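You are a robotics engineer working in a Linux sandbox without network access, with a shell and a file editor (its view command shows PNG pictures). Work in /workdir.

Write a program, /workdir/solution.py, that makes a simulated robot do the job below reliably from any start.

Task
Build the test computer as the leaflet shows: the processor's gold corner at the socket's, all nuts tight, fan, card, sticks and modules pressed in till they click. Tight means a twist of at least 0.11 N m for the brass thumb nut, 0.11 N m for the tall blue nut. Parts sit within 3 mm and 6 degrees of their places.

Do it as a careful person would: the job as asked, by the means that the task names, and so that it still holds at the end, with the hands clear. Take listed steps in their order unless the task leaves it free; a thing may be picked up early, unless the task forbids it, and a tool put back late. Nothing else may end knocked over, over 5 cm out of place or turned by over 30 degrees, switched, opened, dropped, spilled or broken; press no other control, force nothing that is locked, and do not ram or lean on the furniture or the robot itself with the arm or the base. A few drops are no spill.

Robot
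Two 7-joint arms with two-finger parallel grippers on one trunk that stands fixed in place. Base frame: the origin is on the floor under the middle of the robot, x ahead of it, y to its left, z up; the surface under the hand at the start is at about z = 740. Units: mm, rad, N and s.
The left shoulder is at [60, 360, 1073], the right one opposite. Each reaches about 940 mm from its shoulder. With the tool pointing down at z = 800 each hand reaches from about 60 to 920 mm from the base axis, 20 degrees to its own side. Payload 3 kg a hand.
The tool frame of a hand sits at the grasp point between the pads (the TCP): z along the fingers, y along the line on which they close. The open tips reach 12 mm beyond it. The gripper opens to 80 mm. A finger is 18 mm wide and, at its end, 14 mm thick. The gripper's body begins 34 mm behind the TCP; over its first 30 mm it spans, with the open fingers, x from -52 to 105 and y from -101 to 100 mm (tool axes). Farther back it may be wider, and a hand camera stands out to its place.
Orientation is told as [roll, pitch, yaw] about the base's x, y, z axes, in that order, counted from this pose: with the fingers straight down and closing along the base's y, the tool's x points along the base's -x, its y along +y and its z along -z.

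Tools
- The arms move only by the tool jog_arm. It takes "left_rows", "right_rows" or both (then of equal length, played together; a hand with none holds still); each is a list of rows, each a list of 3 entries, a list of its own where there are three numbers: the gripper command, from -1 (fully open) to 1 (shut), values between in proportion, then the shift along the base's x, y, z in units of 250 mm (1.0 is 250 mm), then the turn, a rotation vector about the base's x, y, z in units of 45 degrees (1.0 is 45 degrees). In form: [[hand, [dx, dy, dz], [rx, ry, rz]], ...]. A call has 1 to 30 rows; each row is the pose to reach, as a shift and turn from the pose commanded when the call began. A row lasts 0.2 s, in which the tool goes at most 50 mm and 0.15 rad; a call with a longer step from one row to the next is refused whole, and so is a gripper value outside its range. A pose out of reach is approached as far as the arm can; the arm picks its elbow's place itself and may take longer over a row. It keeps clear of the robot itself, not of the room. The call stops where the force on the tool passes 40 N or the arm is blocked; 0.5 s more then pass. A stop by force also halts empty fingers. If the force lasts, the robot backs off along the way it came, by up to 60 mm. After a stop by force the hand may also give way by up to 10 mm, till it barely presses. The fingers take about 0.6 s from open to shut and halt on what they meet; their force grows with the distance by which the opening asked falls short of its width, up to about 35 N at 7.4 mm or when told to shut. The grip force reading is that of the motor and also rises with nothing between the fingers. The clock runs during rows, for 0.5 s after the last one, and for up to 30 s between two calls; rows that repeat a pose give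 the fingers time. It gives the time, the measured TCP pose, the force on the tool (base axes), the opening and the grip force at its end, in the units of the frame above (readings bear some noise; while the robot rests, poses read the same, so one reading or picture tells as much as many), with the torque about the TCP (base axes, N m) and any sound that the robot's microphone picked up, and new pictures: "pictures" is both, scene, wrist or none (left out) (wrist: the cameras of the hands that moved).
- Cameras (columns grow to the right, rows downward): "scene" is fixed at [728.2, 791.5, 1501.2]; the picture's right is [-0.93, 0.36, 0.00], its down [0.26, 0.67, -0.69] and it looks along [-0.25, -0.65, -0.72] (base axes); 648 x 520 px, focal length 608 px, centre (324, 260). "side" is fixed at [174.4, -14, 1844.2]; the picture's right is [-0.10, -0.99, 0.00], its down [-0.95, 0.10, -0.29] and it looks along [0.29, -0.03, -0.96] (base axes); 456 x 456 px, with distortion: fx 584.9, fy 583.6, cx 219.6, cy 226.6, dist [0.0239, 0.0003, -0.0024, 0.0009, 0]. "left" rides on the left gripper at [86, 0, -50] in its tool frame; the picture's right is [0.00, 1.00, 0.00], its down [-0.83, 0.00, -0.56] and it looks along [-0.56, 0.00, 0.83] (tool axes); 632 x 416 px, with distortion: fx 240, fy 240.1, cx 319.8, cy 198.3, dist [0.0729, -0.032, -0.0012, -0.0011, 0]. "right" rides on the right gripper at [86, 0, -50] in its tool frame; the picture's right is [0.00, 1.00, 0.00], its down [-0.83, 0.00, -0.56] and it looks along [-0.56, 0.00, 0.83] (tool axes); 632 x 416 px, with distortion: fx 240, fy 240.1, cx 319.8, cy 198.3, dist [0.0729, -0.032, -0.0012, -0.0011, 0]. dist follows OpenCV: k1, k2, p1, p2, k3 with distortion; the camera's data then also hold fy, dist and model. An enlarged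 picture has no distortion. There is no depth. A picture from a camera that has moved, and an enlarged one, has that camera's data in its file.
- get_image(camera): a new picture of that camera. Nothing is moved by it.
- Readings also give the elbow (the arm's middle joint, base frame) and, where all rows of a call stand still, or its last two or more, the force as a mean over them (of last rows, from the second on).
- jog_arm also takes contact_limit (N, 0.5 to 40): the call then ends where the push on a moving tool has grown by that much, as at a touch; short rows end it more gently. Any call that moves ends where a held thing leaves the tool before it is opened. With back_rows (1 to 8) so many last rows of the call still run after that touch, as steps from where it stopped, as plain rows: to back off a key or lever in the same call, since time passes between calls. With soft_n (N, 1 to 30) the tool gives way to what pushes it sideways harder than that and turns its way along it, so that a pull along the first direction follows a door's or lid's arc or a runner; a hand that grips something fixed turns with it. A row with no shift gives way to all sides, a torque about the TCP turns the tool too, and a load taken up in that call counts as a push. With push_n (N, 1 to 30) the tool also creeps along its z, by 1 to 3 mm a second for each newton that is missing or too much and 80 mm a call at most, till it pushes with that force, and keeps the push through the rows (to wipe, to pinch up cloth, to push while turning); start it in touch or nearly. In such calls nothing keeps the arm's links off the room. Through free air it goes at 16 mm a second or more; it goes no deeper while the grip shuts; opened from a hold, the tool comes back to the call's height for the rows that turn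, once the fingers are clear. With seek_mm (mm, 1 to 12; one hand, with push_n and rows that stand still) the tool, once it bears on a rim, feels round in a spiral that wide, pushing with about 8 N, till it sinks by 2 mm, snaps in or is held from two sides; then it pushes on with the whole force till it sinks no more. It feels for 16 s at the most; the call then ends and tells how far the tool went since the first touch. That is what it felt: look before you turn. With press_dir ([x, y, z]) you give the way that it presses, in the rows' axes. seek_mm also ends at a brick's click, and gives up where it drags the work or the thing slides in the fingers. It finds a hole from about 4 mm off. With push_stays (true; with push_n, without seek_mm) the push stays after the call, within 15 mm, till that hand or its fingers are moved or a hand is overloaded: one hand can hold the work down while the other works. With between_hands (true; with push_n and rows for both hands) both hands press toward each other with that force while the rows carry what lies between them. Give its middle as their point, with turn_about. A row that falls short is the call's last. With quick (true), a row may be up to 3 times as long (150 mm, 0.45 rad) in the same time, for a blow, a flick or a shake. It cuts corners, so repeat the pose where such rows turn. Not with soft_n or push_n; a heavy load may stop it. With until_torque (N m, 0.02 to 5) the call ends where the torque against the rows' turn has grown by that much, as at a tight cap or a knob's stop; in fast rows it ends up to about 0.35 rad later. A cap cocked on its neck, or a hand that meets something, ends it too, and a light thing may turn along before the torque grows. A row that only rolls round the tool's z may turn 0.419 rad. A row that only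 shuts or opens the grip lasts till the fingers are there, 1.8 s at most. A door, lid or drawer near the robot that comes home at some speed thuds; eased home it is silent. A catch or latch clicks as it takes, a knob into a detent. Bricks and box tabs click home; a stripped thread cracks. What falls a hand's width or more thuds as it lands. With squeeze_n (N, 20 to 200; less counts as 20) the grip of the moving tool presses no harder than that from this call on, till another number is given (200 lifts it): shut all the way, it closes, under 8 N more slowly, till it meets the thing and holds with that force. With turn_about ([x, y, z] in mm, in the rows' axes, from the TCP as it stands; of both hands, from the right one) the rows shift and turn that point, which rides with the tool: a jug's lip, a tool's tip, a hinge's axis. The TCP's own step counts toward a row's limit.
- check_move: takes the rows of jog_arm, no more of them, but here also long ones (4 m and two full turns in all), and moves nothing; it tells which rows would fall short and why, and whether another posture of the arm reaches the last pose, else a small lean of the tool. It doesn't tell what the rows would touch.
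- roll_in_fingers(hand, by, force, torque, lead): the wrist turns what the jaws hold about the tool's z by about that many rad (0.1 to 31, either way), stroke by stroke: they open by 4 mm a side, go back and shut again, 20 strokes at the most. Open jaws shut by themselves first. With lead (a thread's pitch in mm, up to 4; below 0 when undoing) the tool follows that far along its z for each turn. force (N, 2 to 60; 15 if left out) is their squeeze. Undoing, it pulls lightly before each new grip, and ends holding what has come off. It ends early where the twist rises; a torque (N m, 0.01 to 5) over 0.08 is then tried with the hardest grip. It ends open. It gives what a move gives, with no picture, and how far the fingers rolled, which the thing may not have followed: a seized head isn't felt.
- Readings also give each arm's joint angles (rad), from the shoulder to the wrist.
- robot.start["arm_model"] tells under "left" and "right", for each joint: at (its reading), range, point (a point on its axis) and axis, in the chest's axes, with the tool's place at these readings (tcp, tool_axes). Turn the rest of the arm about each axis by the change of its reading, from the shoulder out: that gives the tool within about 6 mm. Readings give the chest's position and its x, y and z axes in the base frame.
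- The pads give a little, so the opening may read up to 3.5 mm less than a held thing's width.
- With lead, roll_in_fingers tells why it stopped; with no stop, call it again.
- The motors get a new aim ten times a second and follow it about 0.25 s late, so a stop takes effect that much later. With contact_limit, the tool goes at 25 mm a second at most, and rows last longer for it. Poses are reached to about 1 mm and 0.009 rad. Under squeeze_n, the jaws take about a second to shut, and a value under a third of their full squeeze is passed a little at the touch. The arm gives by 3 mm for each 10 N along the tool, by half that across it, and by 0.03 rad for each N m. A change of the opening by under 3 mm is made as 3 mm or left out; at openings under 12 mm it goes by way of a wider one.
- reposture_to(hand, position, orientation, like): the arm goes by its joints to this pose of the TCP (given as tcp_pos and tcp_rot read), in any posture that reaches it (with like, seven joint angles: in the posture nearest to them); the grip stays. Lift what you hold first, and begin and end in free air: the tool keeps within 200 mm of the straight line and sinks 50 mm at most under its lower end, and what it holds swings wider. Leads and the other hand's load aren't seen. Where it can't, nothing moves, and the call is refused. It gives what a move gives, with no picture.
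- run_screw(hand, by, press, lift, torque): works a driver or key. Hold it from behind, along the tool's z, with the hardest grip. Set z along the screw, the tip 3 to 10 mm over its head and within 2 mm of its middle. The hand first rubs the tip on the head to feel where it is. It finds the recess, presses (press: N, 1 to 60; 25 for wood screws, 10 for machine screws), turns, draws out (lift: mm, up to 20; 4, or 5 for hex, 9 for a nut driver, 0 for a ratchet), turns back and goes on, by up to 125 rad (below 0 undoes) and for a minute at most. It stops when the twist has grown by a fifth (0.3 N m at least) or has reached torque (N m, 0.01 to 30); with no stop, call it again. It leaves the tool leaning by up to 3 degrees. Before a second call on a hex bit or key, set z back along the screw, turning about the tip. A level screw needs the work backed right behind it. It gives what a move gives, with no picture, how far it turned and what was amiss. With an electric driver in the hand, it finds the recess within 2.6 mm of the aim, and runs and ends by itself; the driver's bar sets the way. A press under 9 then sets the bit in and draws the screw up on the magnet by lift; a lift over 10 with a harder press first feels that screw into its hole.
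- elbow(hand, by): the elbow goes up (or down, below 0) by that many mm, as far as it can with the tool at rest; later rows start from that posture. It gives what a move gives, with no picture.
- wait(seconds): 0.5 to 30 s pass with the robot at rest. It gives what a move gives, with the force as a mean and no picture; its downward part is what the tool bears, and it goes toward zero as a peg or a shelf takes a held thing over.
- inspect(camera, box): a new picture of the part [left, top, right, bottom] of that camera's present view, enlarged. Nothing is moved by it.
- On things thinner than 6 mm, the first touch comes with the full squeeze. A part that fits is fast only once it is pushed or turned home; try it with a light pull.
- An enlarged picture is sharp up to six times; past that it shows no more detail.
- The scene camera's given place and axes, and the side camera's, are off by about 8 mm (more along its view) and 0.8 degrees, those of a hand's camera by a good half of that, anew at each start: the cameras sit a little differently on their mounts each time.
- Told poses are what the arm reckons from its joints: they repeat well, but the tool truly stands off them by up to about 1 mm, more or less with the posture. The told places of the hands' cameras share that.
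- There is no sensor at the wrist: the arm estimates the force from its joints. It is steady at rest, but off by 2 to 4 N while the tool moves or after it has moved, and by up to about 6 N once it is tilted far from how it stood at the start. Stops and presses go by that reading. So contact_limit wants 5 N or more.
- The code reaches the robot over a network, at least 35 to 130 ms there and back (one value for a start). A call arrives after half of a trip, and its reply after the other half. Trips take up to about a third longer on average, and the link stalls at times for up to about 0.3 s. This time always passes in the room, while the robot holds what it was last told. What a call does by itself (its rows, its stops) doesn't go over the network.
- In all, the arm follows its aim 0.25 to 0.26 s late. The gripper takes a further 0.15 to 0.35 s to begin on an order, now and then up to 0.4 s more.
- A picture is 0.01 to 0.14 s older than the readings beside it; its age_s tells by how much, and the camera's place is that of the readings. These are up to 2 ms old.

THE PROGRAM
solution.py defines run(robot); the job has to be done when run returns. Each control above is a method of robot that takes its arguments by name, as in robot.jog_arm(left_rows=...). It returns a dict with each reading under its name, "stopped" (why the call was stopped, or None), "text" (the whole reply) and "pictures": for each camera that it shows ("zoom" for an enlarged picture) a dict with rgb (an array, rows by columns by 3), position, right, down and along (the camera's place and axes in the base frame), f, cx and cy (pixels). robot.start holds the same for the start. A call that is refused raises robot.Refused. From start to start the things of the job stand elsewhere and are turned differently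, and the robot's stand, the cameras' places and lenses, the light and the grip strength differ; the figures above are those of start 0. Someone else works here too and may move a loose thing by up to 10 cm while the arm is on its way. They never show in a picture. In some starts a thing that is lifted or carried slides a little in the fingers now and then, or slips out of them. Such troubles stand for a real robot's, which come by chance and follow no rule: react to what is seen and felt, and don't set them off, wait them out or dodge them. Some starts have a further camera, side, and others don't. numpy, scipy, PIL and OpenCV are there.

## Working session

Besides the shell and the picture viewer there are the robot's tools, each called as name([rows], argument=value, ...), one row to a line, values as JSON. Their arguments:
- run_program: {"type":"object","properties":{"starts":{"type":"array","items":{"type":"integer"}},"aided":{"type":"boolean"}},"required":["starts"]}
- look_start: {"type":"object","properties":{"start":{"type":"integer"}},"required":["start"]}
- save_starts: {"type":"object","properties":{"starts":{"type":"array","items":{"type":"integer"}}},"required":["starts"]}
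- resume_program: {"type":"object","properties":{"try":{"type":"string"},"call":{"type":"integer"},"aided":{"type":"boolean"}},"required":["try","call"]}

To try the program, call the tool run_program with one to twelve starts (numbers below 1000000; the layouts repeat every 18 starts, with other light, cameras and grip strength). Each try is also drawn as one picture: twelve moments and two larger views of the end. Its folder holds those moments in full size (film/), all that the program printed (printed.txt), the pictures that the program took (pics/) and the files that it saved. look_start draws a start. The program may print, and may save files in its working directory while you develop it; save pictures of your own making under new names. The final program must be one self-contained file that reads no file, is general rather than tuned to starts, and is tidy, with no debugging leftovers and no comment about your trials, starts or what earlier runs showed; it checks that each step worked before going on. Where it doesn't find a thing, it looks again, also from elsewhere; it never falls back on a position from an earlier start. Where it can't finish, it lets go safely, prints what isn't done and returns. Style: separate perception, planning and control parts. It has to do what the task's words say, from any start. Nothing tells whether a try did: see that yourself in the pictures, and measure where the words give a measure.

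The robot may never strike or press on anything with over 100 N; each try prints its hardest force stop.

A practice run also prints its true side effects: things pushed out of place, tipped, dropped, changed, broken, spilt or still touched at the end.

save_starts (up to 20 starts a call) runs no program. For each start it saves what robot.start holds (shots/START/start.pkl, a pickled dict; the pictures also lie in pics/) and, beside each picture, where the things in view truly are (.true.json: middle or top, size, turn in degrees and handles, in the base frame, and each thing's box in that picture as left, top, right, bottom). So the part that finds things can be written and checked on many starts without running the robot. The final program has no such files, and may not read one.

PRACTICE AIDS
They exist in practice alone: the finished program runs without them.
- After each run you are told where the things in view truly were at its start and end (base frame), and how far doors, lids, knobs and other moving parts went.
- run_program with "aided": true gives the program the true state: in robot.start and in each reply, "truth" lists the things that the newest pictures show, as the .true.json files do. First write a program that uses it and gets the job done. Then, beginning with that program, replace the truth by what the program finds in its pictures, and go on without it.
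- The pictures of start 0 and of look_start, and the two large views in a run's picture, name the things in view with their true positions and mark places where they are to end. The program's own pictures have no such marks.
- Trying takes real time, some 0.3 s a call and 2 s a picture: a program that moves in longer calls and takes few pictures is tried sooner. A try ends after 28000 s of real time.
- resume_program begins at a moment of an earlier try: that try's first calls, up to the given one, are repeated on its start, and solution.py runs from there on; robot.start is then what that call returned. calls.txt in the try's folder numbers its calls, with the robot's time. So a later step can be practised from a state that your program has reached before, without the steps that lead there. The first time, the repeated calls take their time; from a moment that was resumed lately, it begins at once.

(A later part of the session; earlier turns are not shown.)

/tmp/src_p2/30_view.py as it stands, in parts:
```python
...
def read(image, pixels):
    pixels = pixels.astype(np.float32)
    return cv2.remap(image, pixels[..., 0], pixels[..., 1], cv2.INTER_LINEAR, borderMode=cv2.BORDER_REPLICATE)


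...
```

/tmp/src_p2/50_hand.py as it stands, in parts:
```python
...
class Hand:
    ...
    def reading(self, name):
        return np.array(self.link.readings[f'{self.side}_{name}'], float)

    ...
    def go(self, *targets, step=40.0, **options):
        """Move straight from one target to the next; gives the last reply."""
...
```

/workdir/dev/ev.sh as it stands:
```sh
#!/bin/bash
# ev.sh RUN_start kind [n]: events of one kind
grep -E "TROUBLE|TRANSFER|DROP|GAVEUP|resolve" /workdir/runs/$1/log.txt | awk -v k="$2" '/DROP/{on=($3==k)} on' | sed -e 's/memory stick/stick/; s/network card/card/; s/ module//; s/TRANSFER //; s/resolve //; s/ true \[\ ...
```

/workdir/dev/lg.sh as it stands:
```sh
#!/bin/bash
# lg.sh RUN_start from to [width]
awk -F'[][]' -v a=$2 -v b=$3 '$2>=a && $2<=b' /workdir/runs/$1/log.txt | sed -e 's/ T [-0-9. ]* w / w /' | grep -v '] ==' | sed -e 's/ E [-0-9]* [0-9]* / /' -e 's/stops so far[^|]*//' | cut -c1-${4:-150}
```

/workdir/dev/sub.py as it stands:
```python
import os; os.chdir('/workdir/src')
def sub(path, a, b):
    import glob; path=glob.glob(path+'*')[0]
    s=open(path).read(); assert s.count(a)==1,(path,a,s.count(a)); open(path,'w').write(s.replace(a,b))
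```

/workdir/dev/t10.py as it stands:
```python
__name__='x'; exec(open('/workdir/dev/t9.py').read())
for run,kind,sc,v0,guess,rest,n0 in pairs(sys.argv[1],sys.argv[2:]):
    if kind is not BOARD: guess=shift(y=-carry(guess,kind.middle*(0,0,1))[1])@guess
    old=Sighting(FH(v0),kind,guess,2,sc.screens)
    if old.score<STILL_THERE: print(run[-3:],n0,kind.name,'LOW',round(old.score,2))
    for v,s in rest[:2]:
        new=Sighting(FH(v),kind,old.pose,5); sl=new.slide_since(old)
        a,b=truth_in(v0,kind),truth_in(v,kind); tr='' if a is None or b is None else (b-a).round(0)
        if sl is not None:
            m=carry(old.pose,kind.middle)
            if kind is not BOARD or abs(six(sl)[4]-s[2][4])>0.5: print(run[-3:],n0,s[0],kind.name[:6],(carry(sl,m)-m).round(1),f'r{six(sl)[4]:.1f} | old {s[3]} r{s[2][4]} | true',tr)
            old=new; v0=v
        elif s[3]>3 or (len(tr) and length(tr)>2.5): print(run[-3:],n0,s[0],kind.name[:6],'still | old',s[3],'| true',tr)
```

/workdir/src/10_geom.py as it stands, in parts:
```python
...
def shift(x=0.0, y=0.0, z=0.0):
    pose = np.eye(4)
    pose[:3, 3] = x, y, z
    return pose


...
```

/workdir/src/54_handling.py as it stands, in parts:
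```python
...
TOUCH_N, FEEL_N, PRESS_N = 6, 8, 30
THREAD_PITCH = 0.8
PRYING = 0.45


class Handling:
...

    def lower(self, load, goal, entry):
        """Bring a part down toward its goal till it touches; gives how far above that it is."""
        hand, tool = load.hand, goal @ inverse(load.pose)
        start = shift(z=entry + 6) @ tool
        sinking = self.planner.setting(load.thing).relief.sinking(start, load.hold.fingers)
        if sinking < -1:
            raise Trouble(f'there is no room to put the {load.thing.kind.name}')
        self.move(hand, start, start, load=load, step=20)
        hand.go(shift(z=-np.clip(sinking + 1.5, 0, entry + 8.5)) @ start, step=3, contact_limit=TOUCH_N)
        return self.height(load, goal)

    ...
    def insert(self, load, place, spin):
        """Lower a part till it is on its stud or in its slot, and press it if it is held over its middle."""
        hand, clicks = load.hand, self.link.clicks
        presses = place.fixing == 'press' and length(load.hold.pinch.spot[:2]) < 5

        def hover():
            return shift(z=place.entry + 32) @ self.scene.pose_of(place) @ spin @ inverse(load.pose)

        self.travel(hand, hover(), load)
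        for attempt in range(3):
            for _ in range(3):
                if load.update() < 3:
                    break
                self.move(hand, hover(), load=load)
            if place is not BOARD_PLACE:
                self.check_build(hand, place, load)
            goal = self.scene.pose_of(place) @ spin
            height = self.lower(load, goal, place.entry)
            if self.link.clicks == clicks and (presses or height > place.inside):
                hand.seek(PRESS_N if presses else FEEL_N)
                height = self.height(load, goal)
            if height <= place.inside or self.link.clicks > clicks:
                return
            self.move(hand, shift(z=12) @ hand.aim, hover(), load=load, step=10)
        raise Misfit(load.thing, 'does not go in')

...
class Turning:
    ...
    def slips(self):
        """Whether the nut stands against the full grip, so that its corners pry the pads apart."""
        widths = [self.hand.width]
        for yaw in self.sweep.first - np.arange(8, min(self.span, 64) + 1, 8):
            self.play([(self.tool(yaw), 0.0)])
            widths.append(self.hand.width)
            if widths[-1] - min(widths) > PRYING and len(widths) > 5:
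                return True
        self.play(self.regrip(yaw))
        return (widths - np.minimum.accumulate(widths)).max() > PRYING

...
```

```bash
cd /workdir && python3 - <<'E'
exec(open('/workdir/dev/sub.py').read())
sub('54','''            if widths[-1] - min(widths) > PRYING and len(widths) > 5:
''','''            if np.ptp(widths) > PRYING and self.hand.reading('wrist_torque')[2] > FIRM_TWIST:
''')
sub('54','''PRYING = 0.45
''','''# What shows that a nut is tight: the mm by which it pries the pads apart, and the N m with which it resists.
PRYING, FIRM_TWIST = 0.45, 0.25
''')
sub('54','''    def lower(self, load, goal, entry):
        """Bring a part down toward its goal till it touches; gives how far above that it is."""
''','''    def lower(self, load, goal, entry, enough=0.0):
        """Bring a part down toward its goal till it touches; gives how far above that it is.

        The fingers keep off the work, if the part gets low enough without that.
        """
''')
sub('54','''        hand.go(shift(z=-np.clip(sinking + 1.5, 0, entry + 8.5)) @ start, step=3, contact_limit=TOUCH_N)
''','''        sinking += -1.0 if entry + 7 - sinking < enough else 1.5
        hand.go(shift(z=-np.clip(sinking, 0, entry + 8.5)) @ start, step=3, contact_limit=TOUCH_N)
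''')
sub('54','''            height = self.lower(load, goal, place.entry)
''','''            height = self.lower(load, goal, place.entry, place.inside - 7)
''')
E
dev/lg.sh 028_start154 672 712 150 | grep -v "g80\|askew\|\] id" | cut -c1-140; echo; dev/lg.sh 028_start161 774 790 150
```

```text
[672] r  4r g0  > 774.6 -488.2 790.8 | -0.1 0.1 89.8 | F -2 1 1 w 5.9 
[673] r  13r g0  > 770.0 -189.4 852.4 | -0.1 0.1 89.9 | F -1 1 3 w 5.9 
[675] sight v180 memory stick 0.7 [-2.8 -0. 1.8 0.7 -2.3 0.4]
[675] slid 4.8
[676] r  1r g0  > 770.6 -192.4 854.7 | 0.0 2.0 89.8 | F -0 1 0 w 5.9 
[678] sight v181 memory stick 0.72 [-1.1 0.1 1.3 0.3 0.6 -0. ]
[680] build v183 True 0.81 [ 723.14 -120.1 782.56 0.02 -0.01 -0.25] d [-1.02 -0.78]
[681] r  3r g0  > 768.5 -193.4 828.2 | 0.0 2.0 89.8 | F -1 -1 1 w 5.9 
[682] r  5r g0 contact=6 > 769.8 -193.0 820.4 | 0.0 1.9 89.8 | F 0 -2 3 w 5.9 row 5: TOUCH
[682] height memory stick 3.2 xy [0.9 0.2]
[683] r  3r g15  > 769.0 -192.3 820.2 | -0.3 2.3 89.8 | F 1 -0 2 w 15.2 
[684] r  6r g15  > 768.7 -192.4 884.5 | -0.2 2.3 89.8 | F -0 1 -1 w 15.2 
[686] seated v184 memory stick 0.21 [ 1.2 -0.2 2.7 -0.2 0.3 0.4]
[688] build v186 True 0.8 [ 723.41 -119.95 782.56 0.02 -0.01 -0.28] d [0.27 0.16]
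[689] seated v187 memory stick 0.17 [ 0.9 -1.1 7.3 -0. -0.4 0.5]
[689] TROUBLE the memory stick is not in its place
[690] r  5r g15 contact=15 > 768.4 -192.4 930.7 | -0.3 2.3 89.8 | F -1 -0 -0 w 15.2 
[703] resolve memory stick True flat [ 772. -139.7 805.5] tilt 10 true [([772.0, -139.0, 806.0], 10)]
[703] TRANSFER memory stick right 8.7 (774,-87,814 y90 p-5) -> (770,-86,815 y90 p-8) PLACE [ 0. 52. 28.]
[704] r  3r g31  > 773.2 -86.7 878.6 | 9.7 -4.4 89.0 | F -2 0 2 w 31.1 
[706] again v193 memory stick True 0.45 d [0.2 0.5 0. ] [ 0. -0. 0.1]
[707] r  3r g15  > 773.9 -86.5 839.5 | 9.9 -4.9 89.0 | F -2 1 2 w 15.2 
[708] r  8r g15 contact=10 > 774.0 -86.6 813.6 | 9.9 -4.9 88.9 | F -2 1 2 w 15.2 
[709] r  3r g0  > 774.1 -86.6 813.7 | 9.9 -4.9 88.9 | F -2 1 2 w 6.7 
[711] sight v194 memory stick 0.44 [-0.1 -0.1 -2.3 0.2 -1.4 -0.2]
[712] r  4r g0  > 773.6 -86.5 829.6 | 9.9 -4.9 88.9 | F 0 0 -2 w 6.7 

[774] r  2r g0  > 739.3 76.4 863.8 | -0.1 -11.2 -1.2 | F 0 -0 -1 w 18.0 
[776] sight v211 red module 0.57 [ 0.9 0.6 0.1 -0.3 -1.6 0.1]
[778] build v213 True 0.54 [673.98 31.61 783.07 -0.04 -0.07 -1.14] d [ 0.08 -0.21]
[779] r  3r g0  > 739.2 76.3 837.9 | -0.1 -11.1 -1.2 | F -0 -1 -1 w 18.0 
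[780] r  6r g0 contact=6 > 739.3 76.4 830.3 | -0.2 -11.1 -1.2 | F 0 -0 -0 w 18.0 row 6: TOUCH
[780] height red module 6.3 xy [ 0.2 -0.1]
[781] r  2r g0 push_n=30 seek_mm=3 > 734.8 75.2 820.3 | 0.2 -11.3 -5.5 | F -1 -1 2 w 18.0 the right went: [-4.0, -1.3, -10.1] | row 2: SANK/HELD
[781] height red module -3.7 xy [-4.2 -1.5]
[782] r  3r g26  > 735.1 76.5 819.7 | 0.3 -11.4 -5.5 | F 1 2 0 w 25.8 
[783] r  6r g26  > 735.1 74.8 884.9 | 0.2 -11.3 -5.5 | F -0 -1 -2 w 25.8 
[785] seated v214 red module 0.03 [-0.1 -0.1 -0.3 0. 0. -0. ]
[787] build v216 True 0.57 [672.85 30.08 783.07 -0.04 -0.07 -1.87] d [-1.14 -1.52]
[788] seated v217 red module 0.14 [ 0.1 -0.6 -0.1 0.2 0.3 0.3]
[788] TROUBLE the red module is not in its place
[789] r  5r g26 contact=15 > 735.2 74.7 929.5 | 0.2 -11.3 -5.5 | F -1 -1 -2 w 25.8 
[790] r  12r g26  > 620.3 -359.5 1039.8 | 0.3 -0.2 0.0 | F -1 1 -2 w 25.8 
```

```bash
cd /workdir && python3 - <<'E'
exec(open('/workdir/dev/sub.py').read())
sub('54','''            if height <= place.inside or self.link.clicks > clicks:
''','''            if -2.5 < height <= place.inside or self.link.clicks > clicks:
''')
E
cat dev/eA.py; for s in 110 111 112; do echo "# $s"; dev/ev.sh 027_start$s net 7; done; echo; dev/ev.sh 027_start110 mem 6
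```

```text
# experiment: drop things; cfg "drop": kinds, "skip": step indices
for _i in sorted(_CFG.get('skip',[]),reverse=True): del STEPS[_i]
_DROP=list(_CFG.get('drop',[])); _seat=Handling.seat
def _dropping(self,load,place,planned):
    n=next((n for n in _DROP if load.thing.kind.name.startswith(n)),None)
    if n and (load.thing.kind.count==1 or len(self.scene.loose(load.thing.kind))==1):
        _DROP.remove(n); h=load.hand; rg=np.random.default_rng(int(abs(h.position).sum()*1000))
        up=rg.choice([5,12,25,45,70]); h.go(shift(z=up)@h.aim); h.go(shift(*rg.normal(0,3,2))@h.aim)
        if up>60: h.go(shift(*unit((planned[:3,3]-h.position)*(1,1,0))*rg.uniform(0,60))@h.aim)
        dbg('DROP',n,up); h.set_fingers(min(80,load.hold.pinch.width+8)); h.go(shift(z=40)@h.aim); h.set_fingers(0); load.check()
    return _seat(self,load,place,planned)
Handling.seat=_dropping
_take=Job.take_step
def _going_on(self,places):
    try: _take(self,places)
    except Trouble as e:
        dbg('GAVEUP',e); self.scene.leads.clear()
        if places[0].kind in(SPACER,BOARD): raise
Job.take_step=_going_on
MOST_TROUBLES=6; MOST_MOVES=22
# 110
[568] DROP net 25
[572] TROUBLE card slipped out of fingers
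[586] card True ASKEW [ 671.7 -236.6 752.2] tilt 76
[586] card right 18.8 (630,-250,761 y30 p-0) -> (484,153,760 y-240 p-4) ASIDE ROUGH [-41.4 5.6 47.8]
[591] TROUBLE fingers did not get card
[602] card True ASKEW [ 698.6 -240.9 752.9] tilt 77
[602] DRAG ASIDE card right 51.2 (699,-241,776 y60 p0) -> (654,-241,776 y60 p0)
# 111
[578] DROP net 45
[582] TROUBLE card slipped out of fingers
[595] card True ASKEW [ 623.5 -237.2 752.6] tilt 77 true [([624.0, -237.0, 753.0], 77)]
[595] card right 18.0 (582,-250,762 y30 p-0) -> (448,168,760 y-240 p-4) ASIDE ROUGH [-40. 6.3 50.2]
[600] TROUBLE fingers did not get card
[611] card True ASKEW [ 648.4 -243. 753.6] tilt 78 true [([649.0, -243.0, 755.0], 78)]
[611] card right 38.4 (689,-233,762 y30 p-15) -> (391,-209,762 y-210 p-20) ASIDE ROUGH [33.9 10.4 7.4]
# 112
[672] DROP net 5
[676] TROUBLE card slipped out of fingers
[690] card True ASKEW [ 723.6 -187.4 752.7] tilt 76
[690] card right 17.0 (681,-201,760 y30 p-0) -> (512,-204,761 y90 p-4) ASIDE ROUGH [-42. 5.3 46.3]
[695] TROUBLE fingers did not get card
[706] card True ASKEW [ 749. -191.6 753.6] tilt 77
[706] card right 37.0 (791,-180,762 y30 p-15) -> (464,-147,762 y-180 p-20) ASIDE ROUGH [37.6 10.6 9.7]

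[471] DROP mem 12
[475] TROUBLE stick slipped out of fingers
[489] stick True flat [ 711.3 -336.9 769.7] tilt 23 true [([712.0, -337.0, 771.0], 24)]
[489] stick right 5.8 (706,-388,783 y-269 p4) -> (578,-91,815 y90 p-0) PLACE [ 0. -52. 28.]
[494] TROUBLE fingers met something at stick
[506] stick True flat [ 711.4 -337. 769.3] tilt 25 true [([712.0, -337.0, 771.0], 25)]
```

```bash
cd /workdir && for s in 111 112 143 109; do echo "# $s"; dev/ev.sh 027_start$s net 16 | tail -n +$((s<113&&s>110?8:3)); done; grep -h "resolve network" runs/026_*/log.txt | cut -c1-110; sed -n '/^    def meeting/,/^    def conveyance/p' src/44_plan.py | sed -n 8,22p
```

```text
# 111
[613] TROUBLE right hand did not arrive: out of reach
[623] card True ASKEW [ 648.4 -243.1 753.8] tilt 78 true [([649.0, -243.0, 755.0], 78)]
[623] card right 36.4 (689,-233,762 y30 p-15) -> (391,-209,762 y-210 p-20) ASIDE ROUGH [33.9 10.4 7.4]
[627] TROUBLE fingers met something at card
[637] card True ASKEW [ 648.1 -242.9 753.7] tilt 78 true [([649.0, -243.0, 755.0], 78)]
[637] DRAG ASIDE card right 48.3 (648,-243,776 y60 p0) -> (603,-243,776 y60 p0)
[655] card True ASKEW [ 648. -242.7 753.4] tilt 78 true [([648.0, -243.0, 755.0], 78)]
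[655] DRAG ASIDE card right 48.1 (648,-243,776 y30 p0) -> (603,-243,776 y30 p0)
[672] card True ASKEW [ 647.3 -242. 753.4] tilt 77 true [([648.0, -242.0, 754.0], 78)]
# 112
[711] TROUBLE fingers did not get card
[722] card True ASKEW [ 734.1 -189.3 755.6] tilt 70
[722] card right 16.6 (691,-195,758 y-160 p0) -> (563,-149,767 y30 p11) ASIDE ROUGH [-41.3 -2.6 45.7]
[727] TROUBLE fingers did not get card
[739] card True ASKEW [ 748.7 -189.5 753.2] tilt 77
[739] DRAG ASIDE card right 45.6 (749,-190,776 y60 p0) -> (704,-197,776 y60 p0)
[757] card True ASKEW [ 710.5 -188.2 752.7] tilt 77
[757] card right 19.2 (676,-211,761 y50 p-0) -> (531,-216,761 y-240 p-8) ASIDE ROUGH [-34.9 4.1 54.7]
[762] TROUBLE fingers did not get card
# 143
[533] card True ASKEW [ 695.8 -132.1 752.4] tilt 94
[533] card right 24.6 (738,-139,761 y-16 p23) -> (676,104,839 y0 p-4) PLACE HANDOVER [42.7 -8.2 35.6]
[577] red right 6.3 (617,-341,781 y-0 p-8) -> (744,77,825 y0 p-8) PLACE [-0.2 0. 36.3]
# 109
[464] card True ASKEW [ 651.7 -238.2 753.3] tilt 77 true [([651.0, -238.0, 754.0], 78)]
[464] card right 30.7 (682,-266,765 y-240 p0) -> (444,93,761 y0 p-12) ASIDE ROUGH [36.2 4.3 54. ]
[474] TROUBLE right hand did not arrive: out of reach
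[488] card True ASKEW [ 635.1 -237.4 753.9] tilt 90 true [([635.0, -237.0, 754.0], 90)]
[488] card right 14.5 (660,-213,759 y60 p0) -> (480,139,761 y90 p4) ASIDE ROUGH [23.4 1.5 4. ]
[498] TROUBLE card slipped out of fingers
[512] card True flat [ 631.7 -235. 752. ] tilt 90 true [([631.0, -235.0, 752.0], 90)]
[512] card right 12.9 (594,-224,758 y-23 p0) -> (624,54,839 y0 p32) PLACE HANDOVER [-39. 6. 35.6]
[548] red right 2.2 (566,-390,780 y0 p4) -> (693,26,824 y0 p4) PLACE [ 0. 0. 35.]
[371] resolve network card True ASKEW [ 792.3 -224.7 756. ] tilt 90 true [([792.0, -225.0, 757.0], 90)]
[399] resolve network card True flat [570.3 -0.3 747. ] tilt 90 true [([570.0, 0.0, 747.0], 90)]
[380] resolve network card True ASKEW [ 732.3 -333.1 755.8] tilt 90 true []
[399] resolve network card True ASKEW [ 732.2 -333. 755.9] tilt 90 true []
[412] resolve network card True ASKEW [ 732.2 -333.2 756. ] tilt 90 true []
[425] resolve network card True ASKEW [ 732.4 -333. 755.9] tilt 89 true []
[426] resolve network card True ASKEW [ 727.5 -162.9 755.5] tilt 95 true []
[453] resolve network card True flat [535.1 155. 747. ] tilt 90 true []
[482] resolve network card True flat [534.9 154.2 747. ] tilt 90 true []
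[511] resolve network card True flat [535. 155.2 747. ] tilt 90 true []
[540] resolve network card True flat [535.2 154.6 747. ] tilt 90 true []
[569] resolve network card True flat [534.4 154.2 747. ] tilt 90 true []
[598] resolve network card True flat [534.9 155.5 747. ] tilt 90 true []
[629] resolve network card True flat [534.9 154.6 747. ] tilt 90 true []
[658] resolve network card True flat [534.7 155.1 747. ] tilt 90 true []
[687] resolve network card True flat [534.9 154.7 747. ] tilt 90 true []
[716] resolve network card True flat [535. 155.4 747. ] tilt 90 true []
[747] resolve network card True flat [535. 154.5 747. ] tilt 90 true []
[776] resolve network card True flat [550.2 154.9 747. ] tilt 90 true []
[832] resolve network card True flat [675.1 100.5 819.7] tilt 4 true []
[897] resolve network card True flat [675.7 102.1 820.9] tilt 3 true []
        for x, yaw, roll in itertools.product((460, 560), (0, -25, 25), (0, -12, 12)):
            part = shift(x, 0, TABLE + 240) @ turn(z=yaw) @ turn(x=roll) @ level @ shift(*-giving.kind.middle)
            costs = [self.tool_cost(each, part @ hold.tool, hold.fingers)
                     for each in self.arms for hold in [giving if each == side else taking]]
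            options.append(Handover(sum(costs) + (abs(yaw) + abs(roll)) / 20, taking, part))
        return cheapest(options, None)

    def passing(self, thing, start, goal, place):
        """A transfer in which one hand takes a part as it lies and the other one brings it to its goal."""
        pairs = itertools.product(self.takings(thing.kind, start), self.takings(thing.kind, goal))
        best = NO_TRANSFER
        for (cost, giving, pick), (more, taking, put) in sorted(pairs, key=lambda pair: pair[0][0] + pair[1][0]):
            across = -0.85 < giving.tool[:3, 2] @ taking.tool[:3, 2] < 0.5
            if cost + more + 6 < best.cost and pick.side != put.side and across and giving.clears(taking):
                handover = self.meeting(pick.side, giving, taking)
```

```bash
cd /workdir && dev/lg.sh 027_start109 465 475 170;  dev/lg.sh 027_start111 612 613 170; dev/lg.sh 027_start110 490 495 150; dev/ev.sh 027_start110 mem 16 | tail -9
```

```text
[465] r  7r g70  > 682.2 -266.5 829.4 | 0.0 0.3 120.0 | F -2 -0 1 w 69.6 
[466] r  3r g54  > 682.5 -265.9 790.9 | -0.1 -0.1 120.0 | F -3 -1 1 w 53.6 
[467] r  8r g54 contact=10 > 682.3 -267.0 765.0 | -0.1 -0.1 120.0 | F -1 -1 1 w 53.6 
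[468] r  3r g0  > 673.6 -271.8 764.6 | 1.0 -0.3 118.9 | F -30 -10 9 w 19.6 
[470] sight v147 network card 0.33 [-2.9 0.1 -3.8 0.1 2.5 0.1]
[471] r  4r g0  > 673.6 -271.8 764.7 | 1.1 -0.4 118.8 | F -13 -7 -25 w 19.6 
[472] r  6r g0  > 673.6 -271.6 764.9 | 0.8 -0.4 118.1 | F 2 1 -1 w 19.2 | row 2: the force on the tool passed its limit at 46 N (the readings are from after the stop)
[473] r  28r g0  > 672.8 -271.4 847.1 | 1.1 -0.3 118.6 | F -1 -0 -2 w 0.0 | row 3: the held thing left the tool
[474] r  3r g60  > 672.9 -271.0 847.6 | 1.0 -0.3 118.6 | F -1 -1 -2 w 60.0 
[474] TROUBLE the right hand did not arrive: out of reach
[475] r  5r g60 contact=15 > 672.3 -270.8 892.3 | 1.0 -0.3 118.6 | F -1 0 -2 w 60.0 
[612] r  8r g71  > 689.0 -233.3 827.1 | 0.2 -14.8 29.6 | F -0 0 -2 w 70.6 
[613] r  3r g55  > 689.5 -233.7 792.4 | -0.4 -15.3 29.6 | F -4 -0 9 w 54.3 
[613] TROUBLE the right hand did not arrive: out of reach
[490] r  5r g31  > 705.9 -386.9 848.1 | -22.9 3.8 88.8 | F 2 0 2 w 31.0 
[492] again v160 memory stick True 0.67 d [0.2 0.9 0. ] [-0. 0. -0.1]
[493] r  3r g15  > 705.9 -387.1 809.2 | -22.7 3.8 88.7 | F 1 -1 1 w 15.0 
[494] r  8r g15 contact=10 > 706.7 -387.4 803.5 | -22.7 3.8 88.7 | F 2 -2 2 w 15.0 row 4: TOUCH
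[494] TROUBLE the fingers met something at the memory stick
[495] r  5r g15 contact=15 > 705.8 -387.4 847.9 | -22.7 3.8 88.7 | F 1 -0 1 w 15.0 
[511] TROUBLE fingers met something at stick
[521] stick True flat [ 711.8 -336.7 769. ] tilt 25 true [([712.0, -337.0, 771.0], 25)]
[521] stick right 12.2 (707,-388,782 y-269 p22) -> (578,-91,815 y90 p20) PLACE [ 0. -52. 28.]
[526] TROUBLE fingers met something at stick
[536] stick True flat [ 712. -336.8 768.9] tilt 25 true [([712.0, -337.0, 771.0], 25)]
[536] stick right 18.2 (707,-388,782 y-269 p4) -> (578,-91,815 y90 p-0) PLACE [ 0. -52. 28.]
[541] TROUBLE fingers met something at stick
[551] stick True flat [ 712.5 -336.8 768.8] tilt 25 true [([713.0, -337.0, 771.0], 25)]
[551] stick right 18.3 (708,-388,782 y-268 p22) -> (578,-91,815 y90 p20) PLACE [ 0. -52. 28.]
```

```bash
cd /workdir && wc -l src/* && cat dev/build.sh && cat dev/cfg.json && ls runs | tail -15 && df -h /workdir | tail -1
```

```text
    33 src/00_head.py
   203 src/10_geom.py
    42 src/20_robot.py
   217 src/22_parts.py
   236 src/30_view.py
    14 src/32_camera.py
   239 src/34_find.py
   185 src/36_scene.py
   125 src/40_arm.py
    80 src/42_clear.py
   524 src/44_plan.py
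   158 src/50_hand.py
   179 src/52_eyes.py
   416 src/54_handling.py
   180 src/60_job.py
  2831 total
#!/bin/bash
# build.sh [extra files]: solution.py = src + extras
cd /workdir; cat src/*.py "$@" | sed -e :a -e '/^\n*$/{$d;N;ba' -e '}' > solution.py; python3 -m py_compile solution.py
{}
027_start112
027_start123
027_start143
028_start144
028_start145
028_start146
028_start147
028_start148
028_start149
028_start150
028_start151
028_start152
028_start154
028_start159
028_start161
/dev/vda        252G  6.6G   75G   9% /
```

```bash
cd /workdir && cat src/60_job*
```

```text
# ---------------------------------------------------------------------------
# The job
# ---------------------------------------------------------------------------

# Where the cameras look when they search the bench, about the tray's middle.
SEARCH_TARGETS = [(-40, -60), (-40, 200), (-60, 430), (-60, 680), (130, 690)]
# For one search after another: the hand's yaw, a sideways shift of the targets and the camera's distance.
SEARCH_STYLES = [(0, 0, 350), (-60, 60, 290), (60, -60, 290), (0, 110, 250)]
TRAY_OUTLOOKS = [tool_pose((540, -300, 1060), 0, 22), tool_pose((600, -220, 1080), 0, 15),
                 tool_pose((500, -380, 1040), 30, 22)]
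MOST_TROUBLES, MOST_MOVES = 12, 50


def get_ready(hands):
    """Calibrate both cameras and find the tray and the leaflet; gives the scene."""
    for hand in hands.values():
        for x in (560, 470, 520):
            hand.go(tool_pose((x, 300 * hand.arm.sign, 970), 0, 15))
            if hand.calibrate() > 0.35:
                break
    hand = hands['right']
    for outlook in TRAY_OUTLOOKS:
        hand.go(outlook)
        tray = find_tray(hand.view(), hand.view)
        if tray is not None:
            return Scene(tray, measure_leaflet(hand, tray))
    raise Trouble('the parts tray is not to be seen')


class Job:
    """Takes the leaflet's steps in their order."""

    def __init__(self, link, hands, scene):
        self.scene, self.hands = scene, hands
        self.handling = Handling(link, hands, scene)
        self.planner = self.handling.planner
        self.search_styles = itertools.cycle(SEARCH_STYLES)
        self.under_board = False

    def open_places(self, places):
        return [place for place in places if not (self.scene.at(place) and self.scene.at(place).done)]

    def build(self):
        self.search()
        if not (self.scene.of(FRAME) or self.search(FRAME) or self.search(FRAME)):
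            raise Trouble('the frame is not to be seen')
        for places in STEPS:
            self.take_step(places)

    def take_step(self, places):
        troubles, unmended = 0, None
        for _ in range(MOST_MOVES):
            try:
                trouble, unmended = unmended, None
                if trouble:
                    self.recover(trouble)
                if not self.open_places(places):
                    return
                self.advance(self.open_places(places))
            except Trouble as trouble:
                troubles, unmended = troubles + 1, trouble
                print(f'Trouble: {trouble}.')
                if troubles >= MOST_TROUBLES:
                    break
        raise Trouble(f'the {places[0].kind.name} does not get to its place')

    def advance(self, places):
        """Do the next thing that these places need."""
        kind = places[0].kind
        seated = next(filter(None, map(self.scene.at, places)), None)
        doubtful = next((thing for thing in self.scene.loose(kind) if thing.doubtful and kind is not BOARD), None)
        if self.scene.leads:
            self.follow(self.scene.leads.pop())
        elif seated:
            self.handling.make_fast(seated)
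        elif doubtful:
            self.settle_doubt(doubtful, places)
        elif self.scene.loose(kind):
            self.handling.carry_out(self.next_transfer(places))
        else:
            self.find(kind)

    def settle_doubt(self, thing, places):
        """Examine a part; it may turn out to be gone, or to sit in one of these places."""
        if self.handling.examine(thing):
            thing.place = next((place for place in places if self.scene.sits(place, thing.pose)), None)
        else:
            self.scene.things.remove(thing)

    def next_transfer(self, places):
        transfer = next((transfer for transfer in self.planner.transfers(places) if transfer.thing), None)
        if transfer is None:
            self.planner.shunned.clear()
            for thing in self.scene.loose(places[0].kind):
                self.scene.lose(thing)
            raise Trouble(f'no {places[0].kind.name} can be brought to its place')
        return transfer

    def search(self, kind=None):
        """Look the bench over, each time from other places, till one more part of a kind is found."""
        yaw, offset, distance = next(self.search_styles)
        known, traces = len(self.scene.of(kind)), []
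        for x, y in SEARCH_TARGETS[::-1 if self.planner.busy_side == 'left' else 1]:
            view = self.handling.look_around(
                self.handling.look_at(carry(self.scene.tray, (x, y + offset, 0)), distance, yaw=yaw))
            if len(self.scene.of(kind)) > known:
                return True
            traces += self.scene.traces(view, kind)[:1] if kind else []
        return self.track_down(kind, traces)

    def track_down(self, kind, traces):
        """Examine spots that show a kind's colours, till one turns out to be such a part."""
        tried = []
        for spot in traces if kind not in (FRAME, BOARD) else ():
            if len(tried) < 3 and all(length(spot - other) > 15 + kind.radius / 2 for other in tried):
                tried.append(spot)
                thing = Thing(kind, shift(*spot - kind.middle))
                if self.handling.examine(thing):
                    self.scene.things.append(thing)
                    return True
        return False

    def find(self, kind):
        """Look for a part that has not been seen: by turns under the loose mainboard and all over the bench."""
        self.under_board = not self.under_board
        for board in self.scene.loose(BOARD) if self.under_board else ():
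            covered = self.scene.covered_by(board)
            removal = self.planner.removal(board, covered.mean(0)) if len(covered) else NO_TRANSFER
            if removal.thing:
                self.scene.expect(kind, covered.mean(0))
                return self.handling.carry_out(removal)
        if not self.search(kind):
            raise Trouble(f'no {kind.name} is to be seen')

    def follow(self, lead):
        """Look for a missing part about a spot, from several sides."""
        traces = []
        for yaw in (0, -70, 70):
            if len(self.scene.of(lead.kind)) < lead.count:
                view = self.handling.look_around(self.handling.look_at((*lead.spot[:2], TABLE), 270, yaw=yaw))
                traces += self.scene.traces(view, lead.kind)[:2]
        if len(self.scene.of(lead.kind)) < lead.count:
            self.track_down(lead.kind, sorted(traces, key=lambda spot: length((spot - lead.spot)[:2])))

    def recover(self, trouble):
        """Get the hand clear of the work, and draw the lesson from a trouble."""
        hand = self.hands[self.planner.busy_side]
        if hand.position[2] < TABLE + 150:
            hand.go(shift(z=45) @ hand.aim, step=10, contact_limit=15)
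        if isinstance(trouble, BuildMoved):
            find_build(self.handling.look_at(self.scene.base.middle, 330), self.scene)
        if isinstance(trouble, Misfit):
            self.start_over(trouble.thing)

    def start_over(self, thing):
        """A part that has twice failed to go home is taken anew, a keyed one the other way round."""
        thing.misfits += 1
        if thing.misfits % 2 == 0:
            thing.place = None
            thing.pose = thing.pose @ turn(z=180 * (thing.kind in KEYED))

    def finish(self):
        for hand in self.hands.values():
            self.handling.follow_route(hand, REST_POSES[hand.side])


def run(robot):
    link = Link(robot)
    hands = {side: Hand(link, side) for side in ('left', 'right')}
    undone = [place for places in STEPS for place in places]
    try:
        job = Job(link, hands, get_ready(hands))
        try:
            job.build()
        finally:
            undone = job.open_places(undone)
            job.finish()
    except Trouble as trouble:
        print(f'Stopped: {trouble}.')
    print('Not done: ' + ', '.join(place.kind.name for place in undone) if undone else 'The computer is built.')
```

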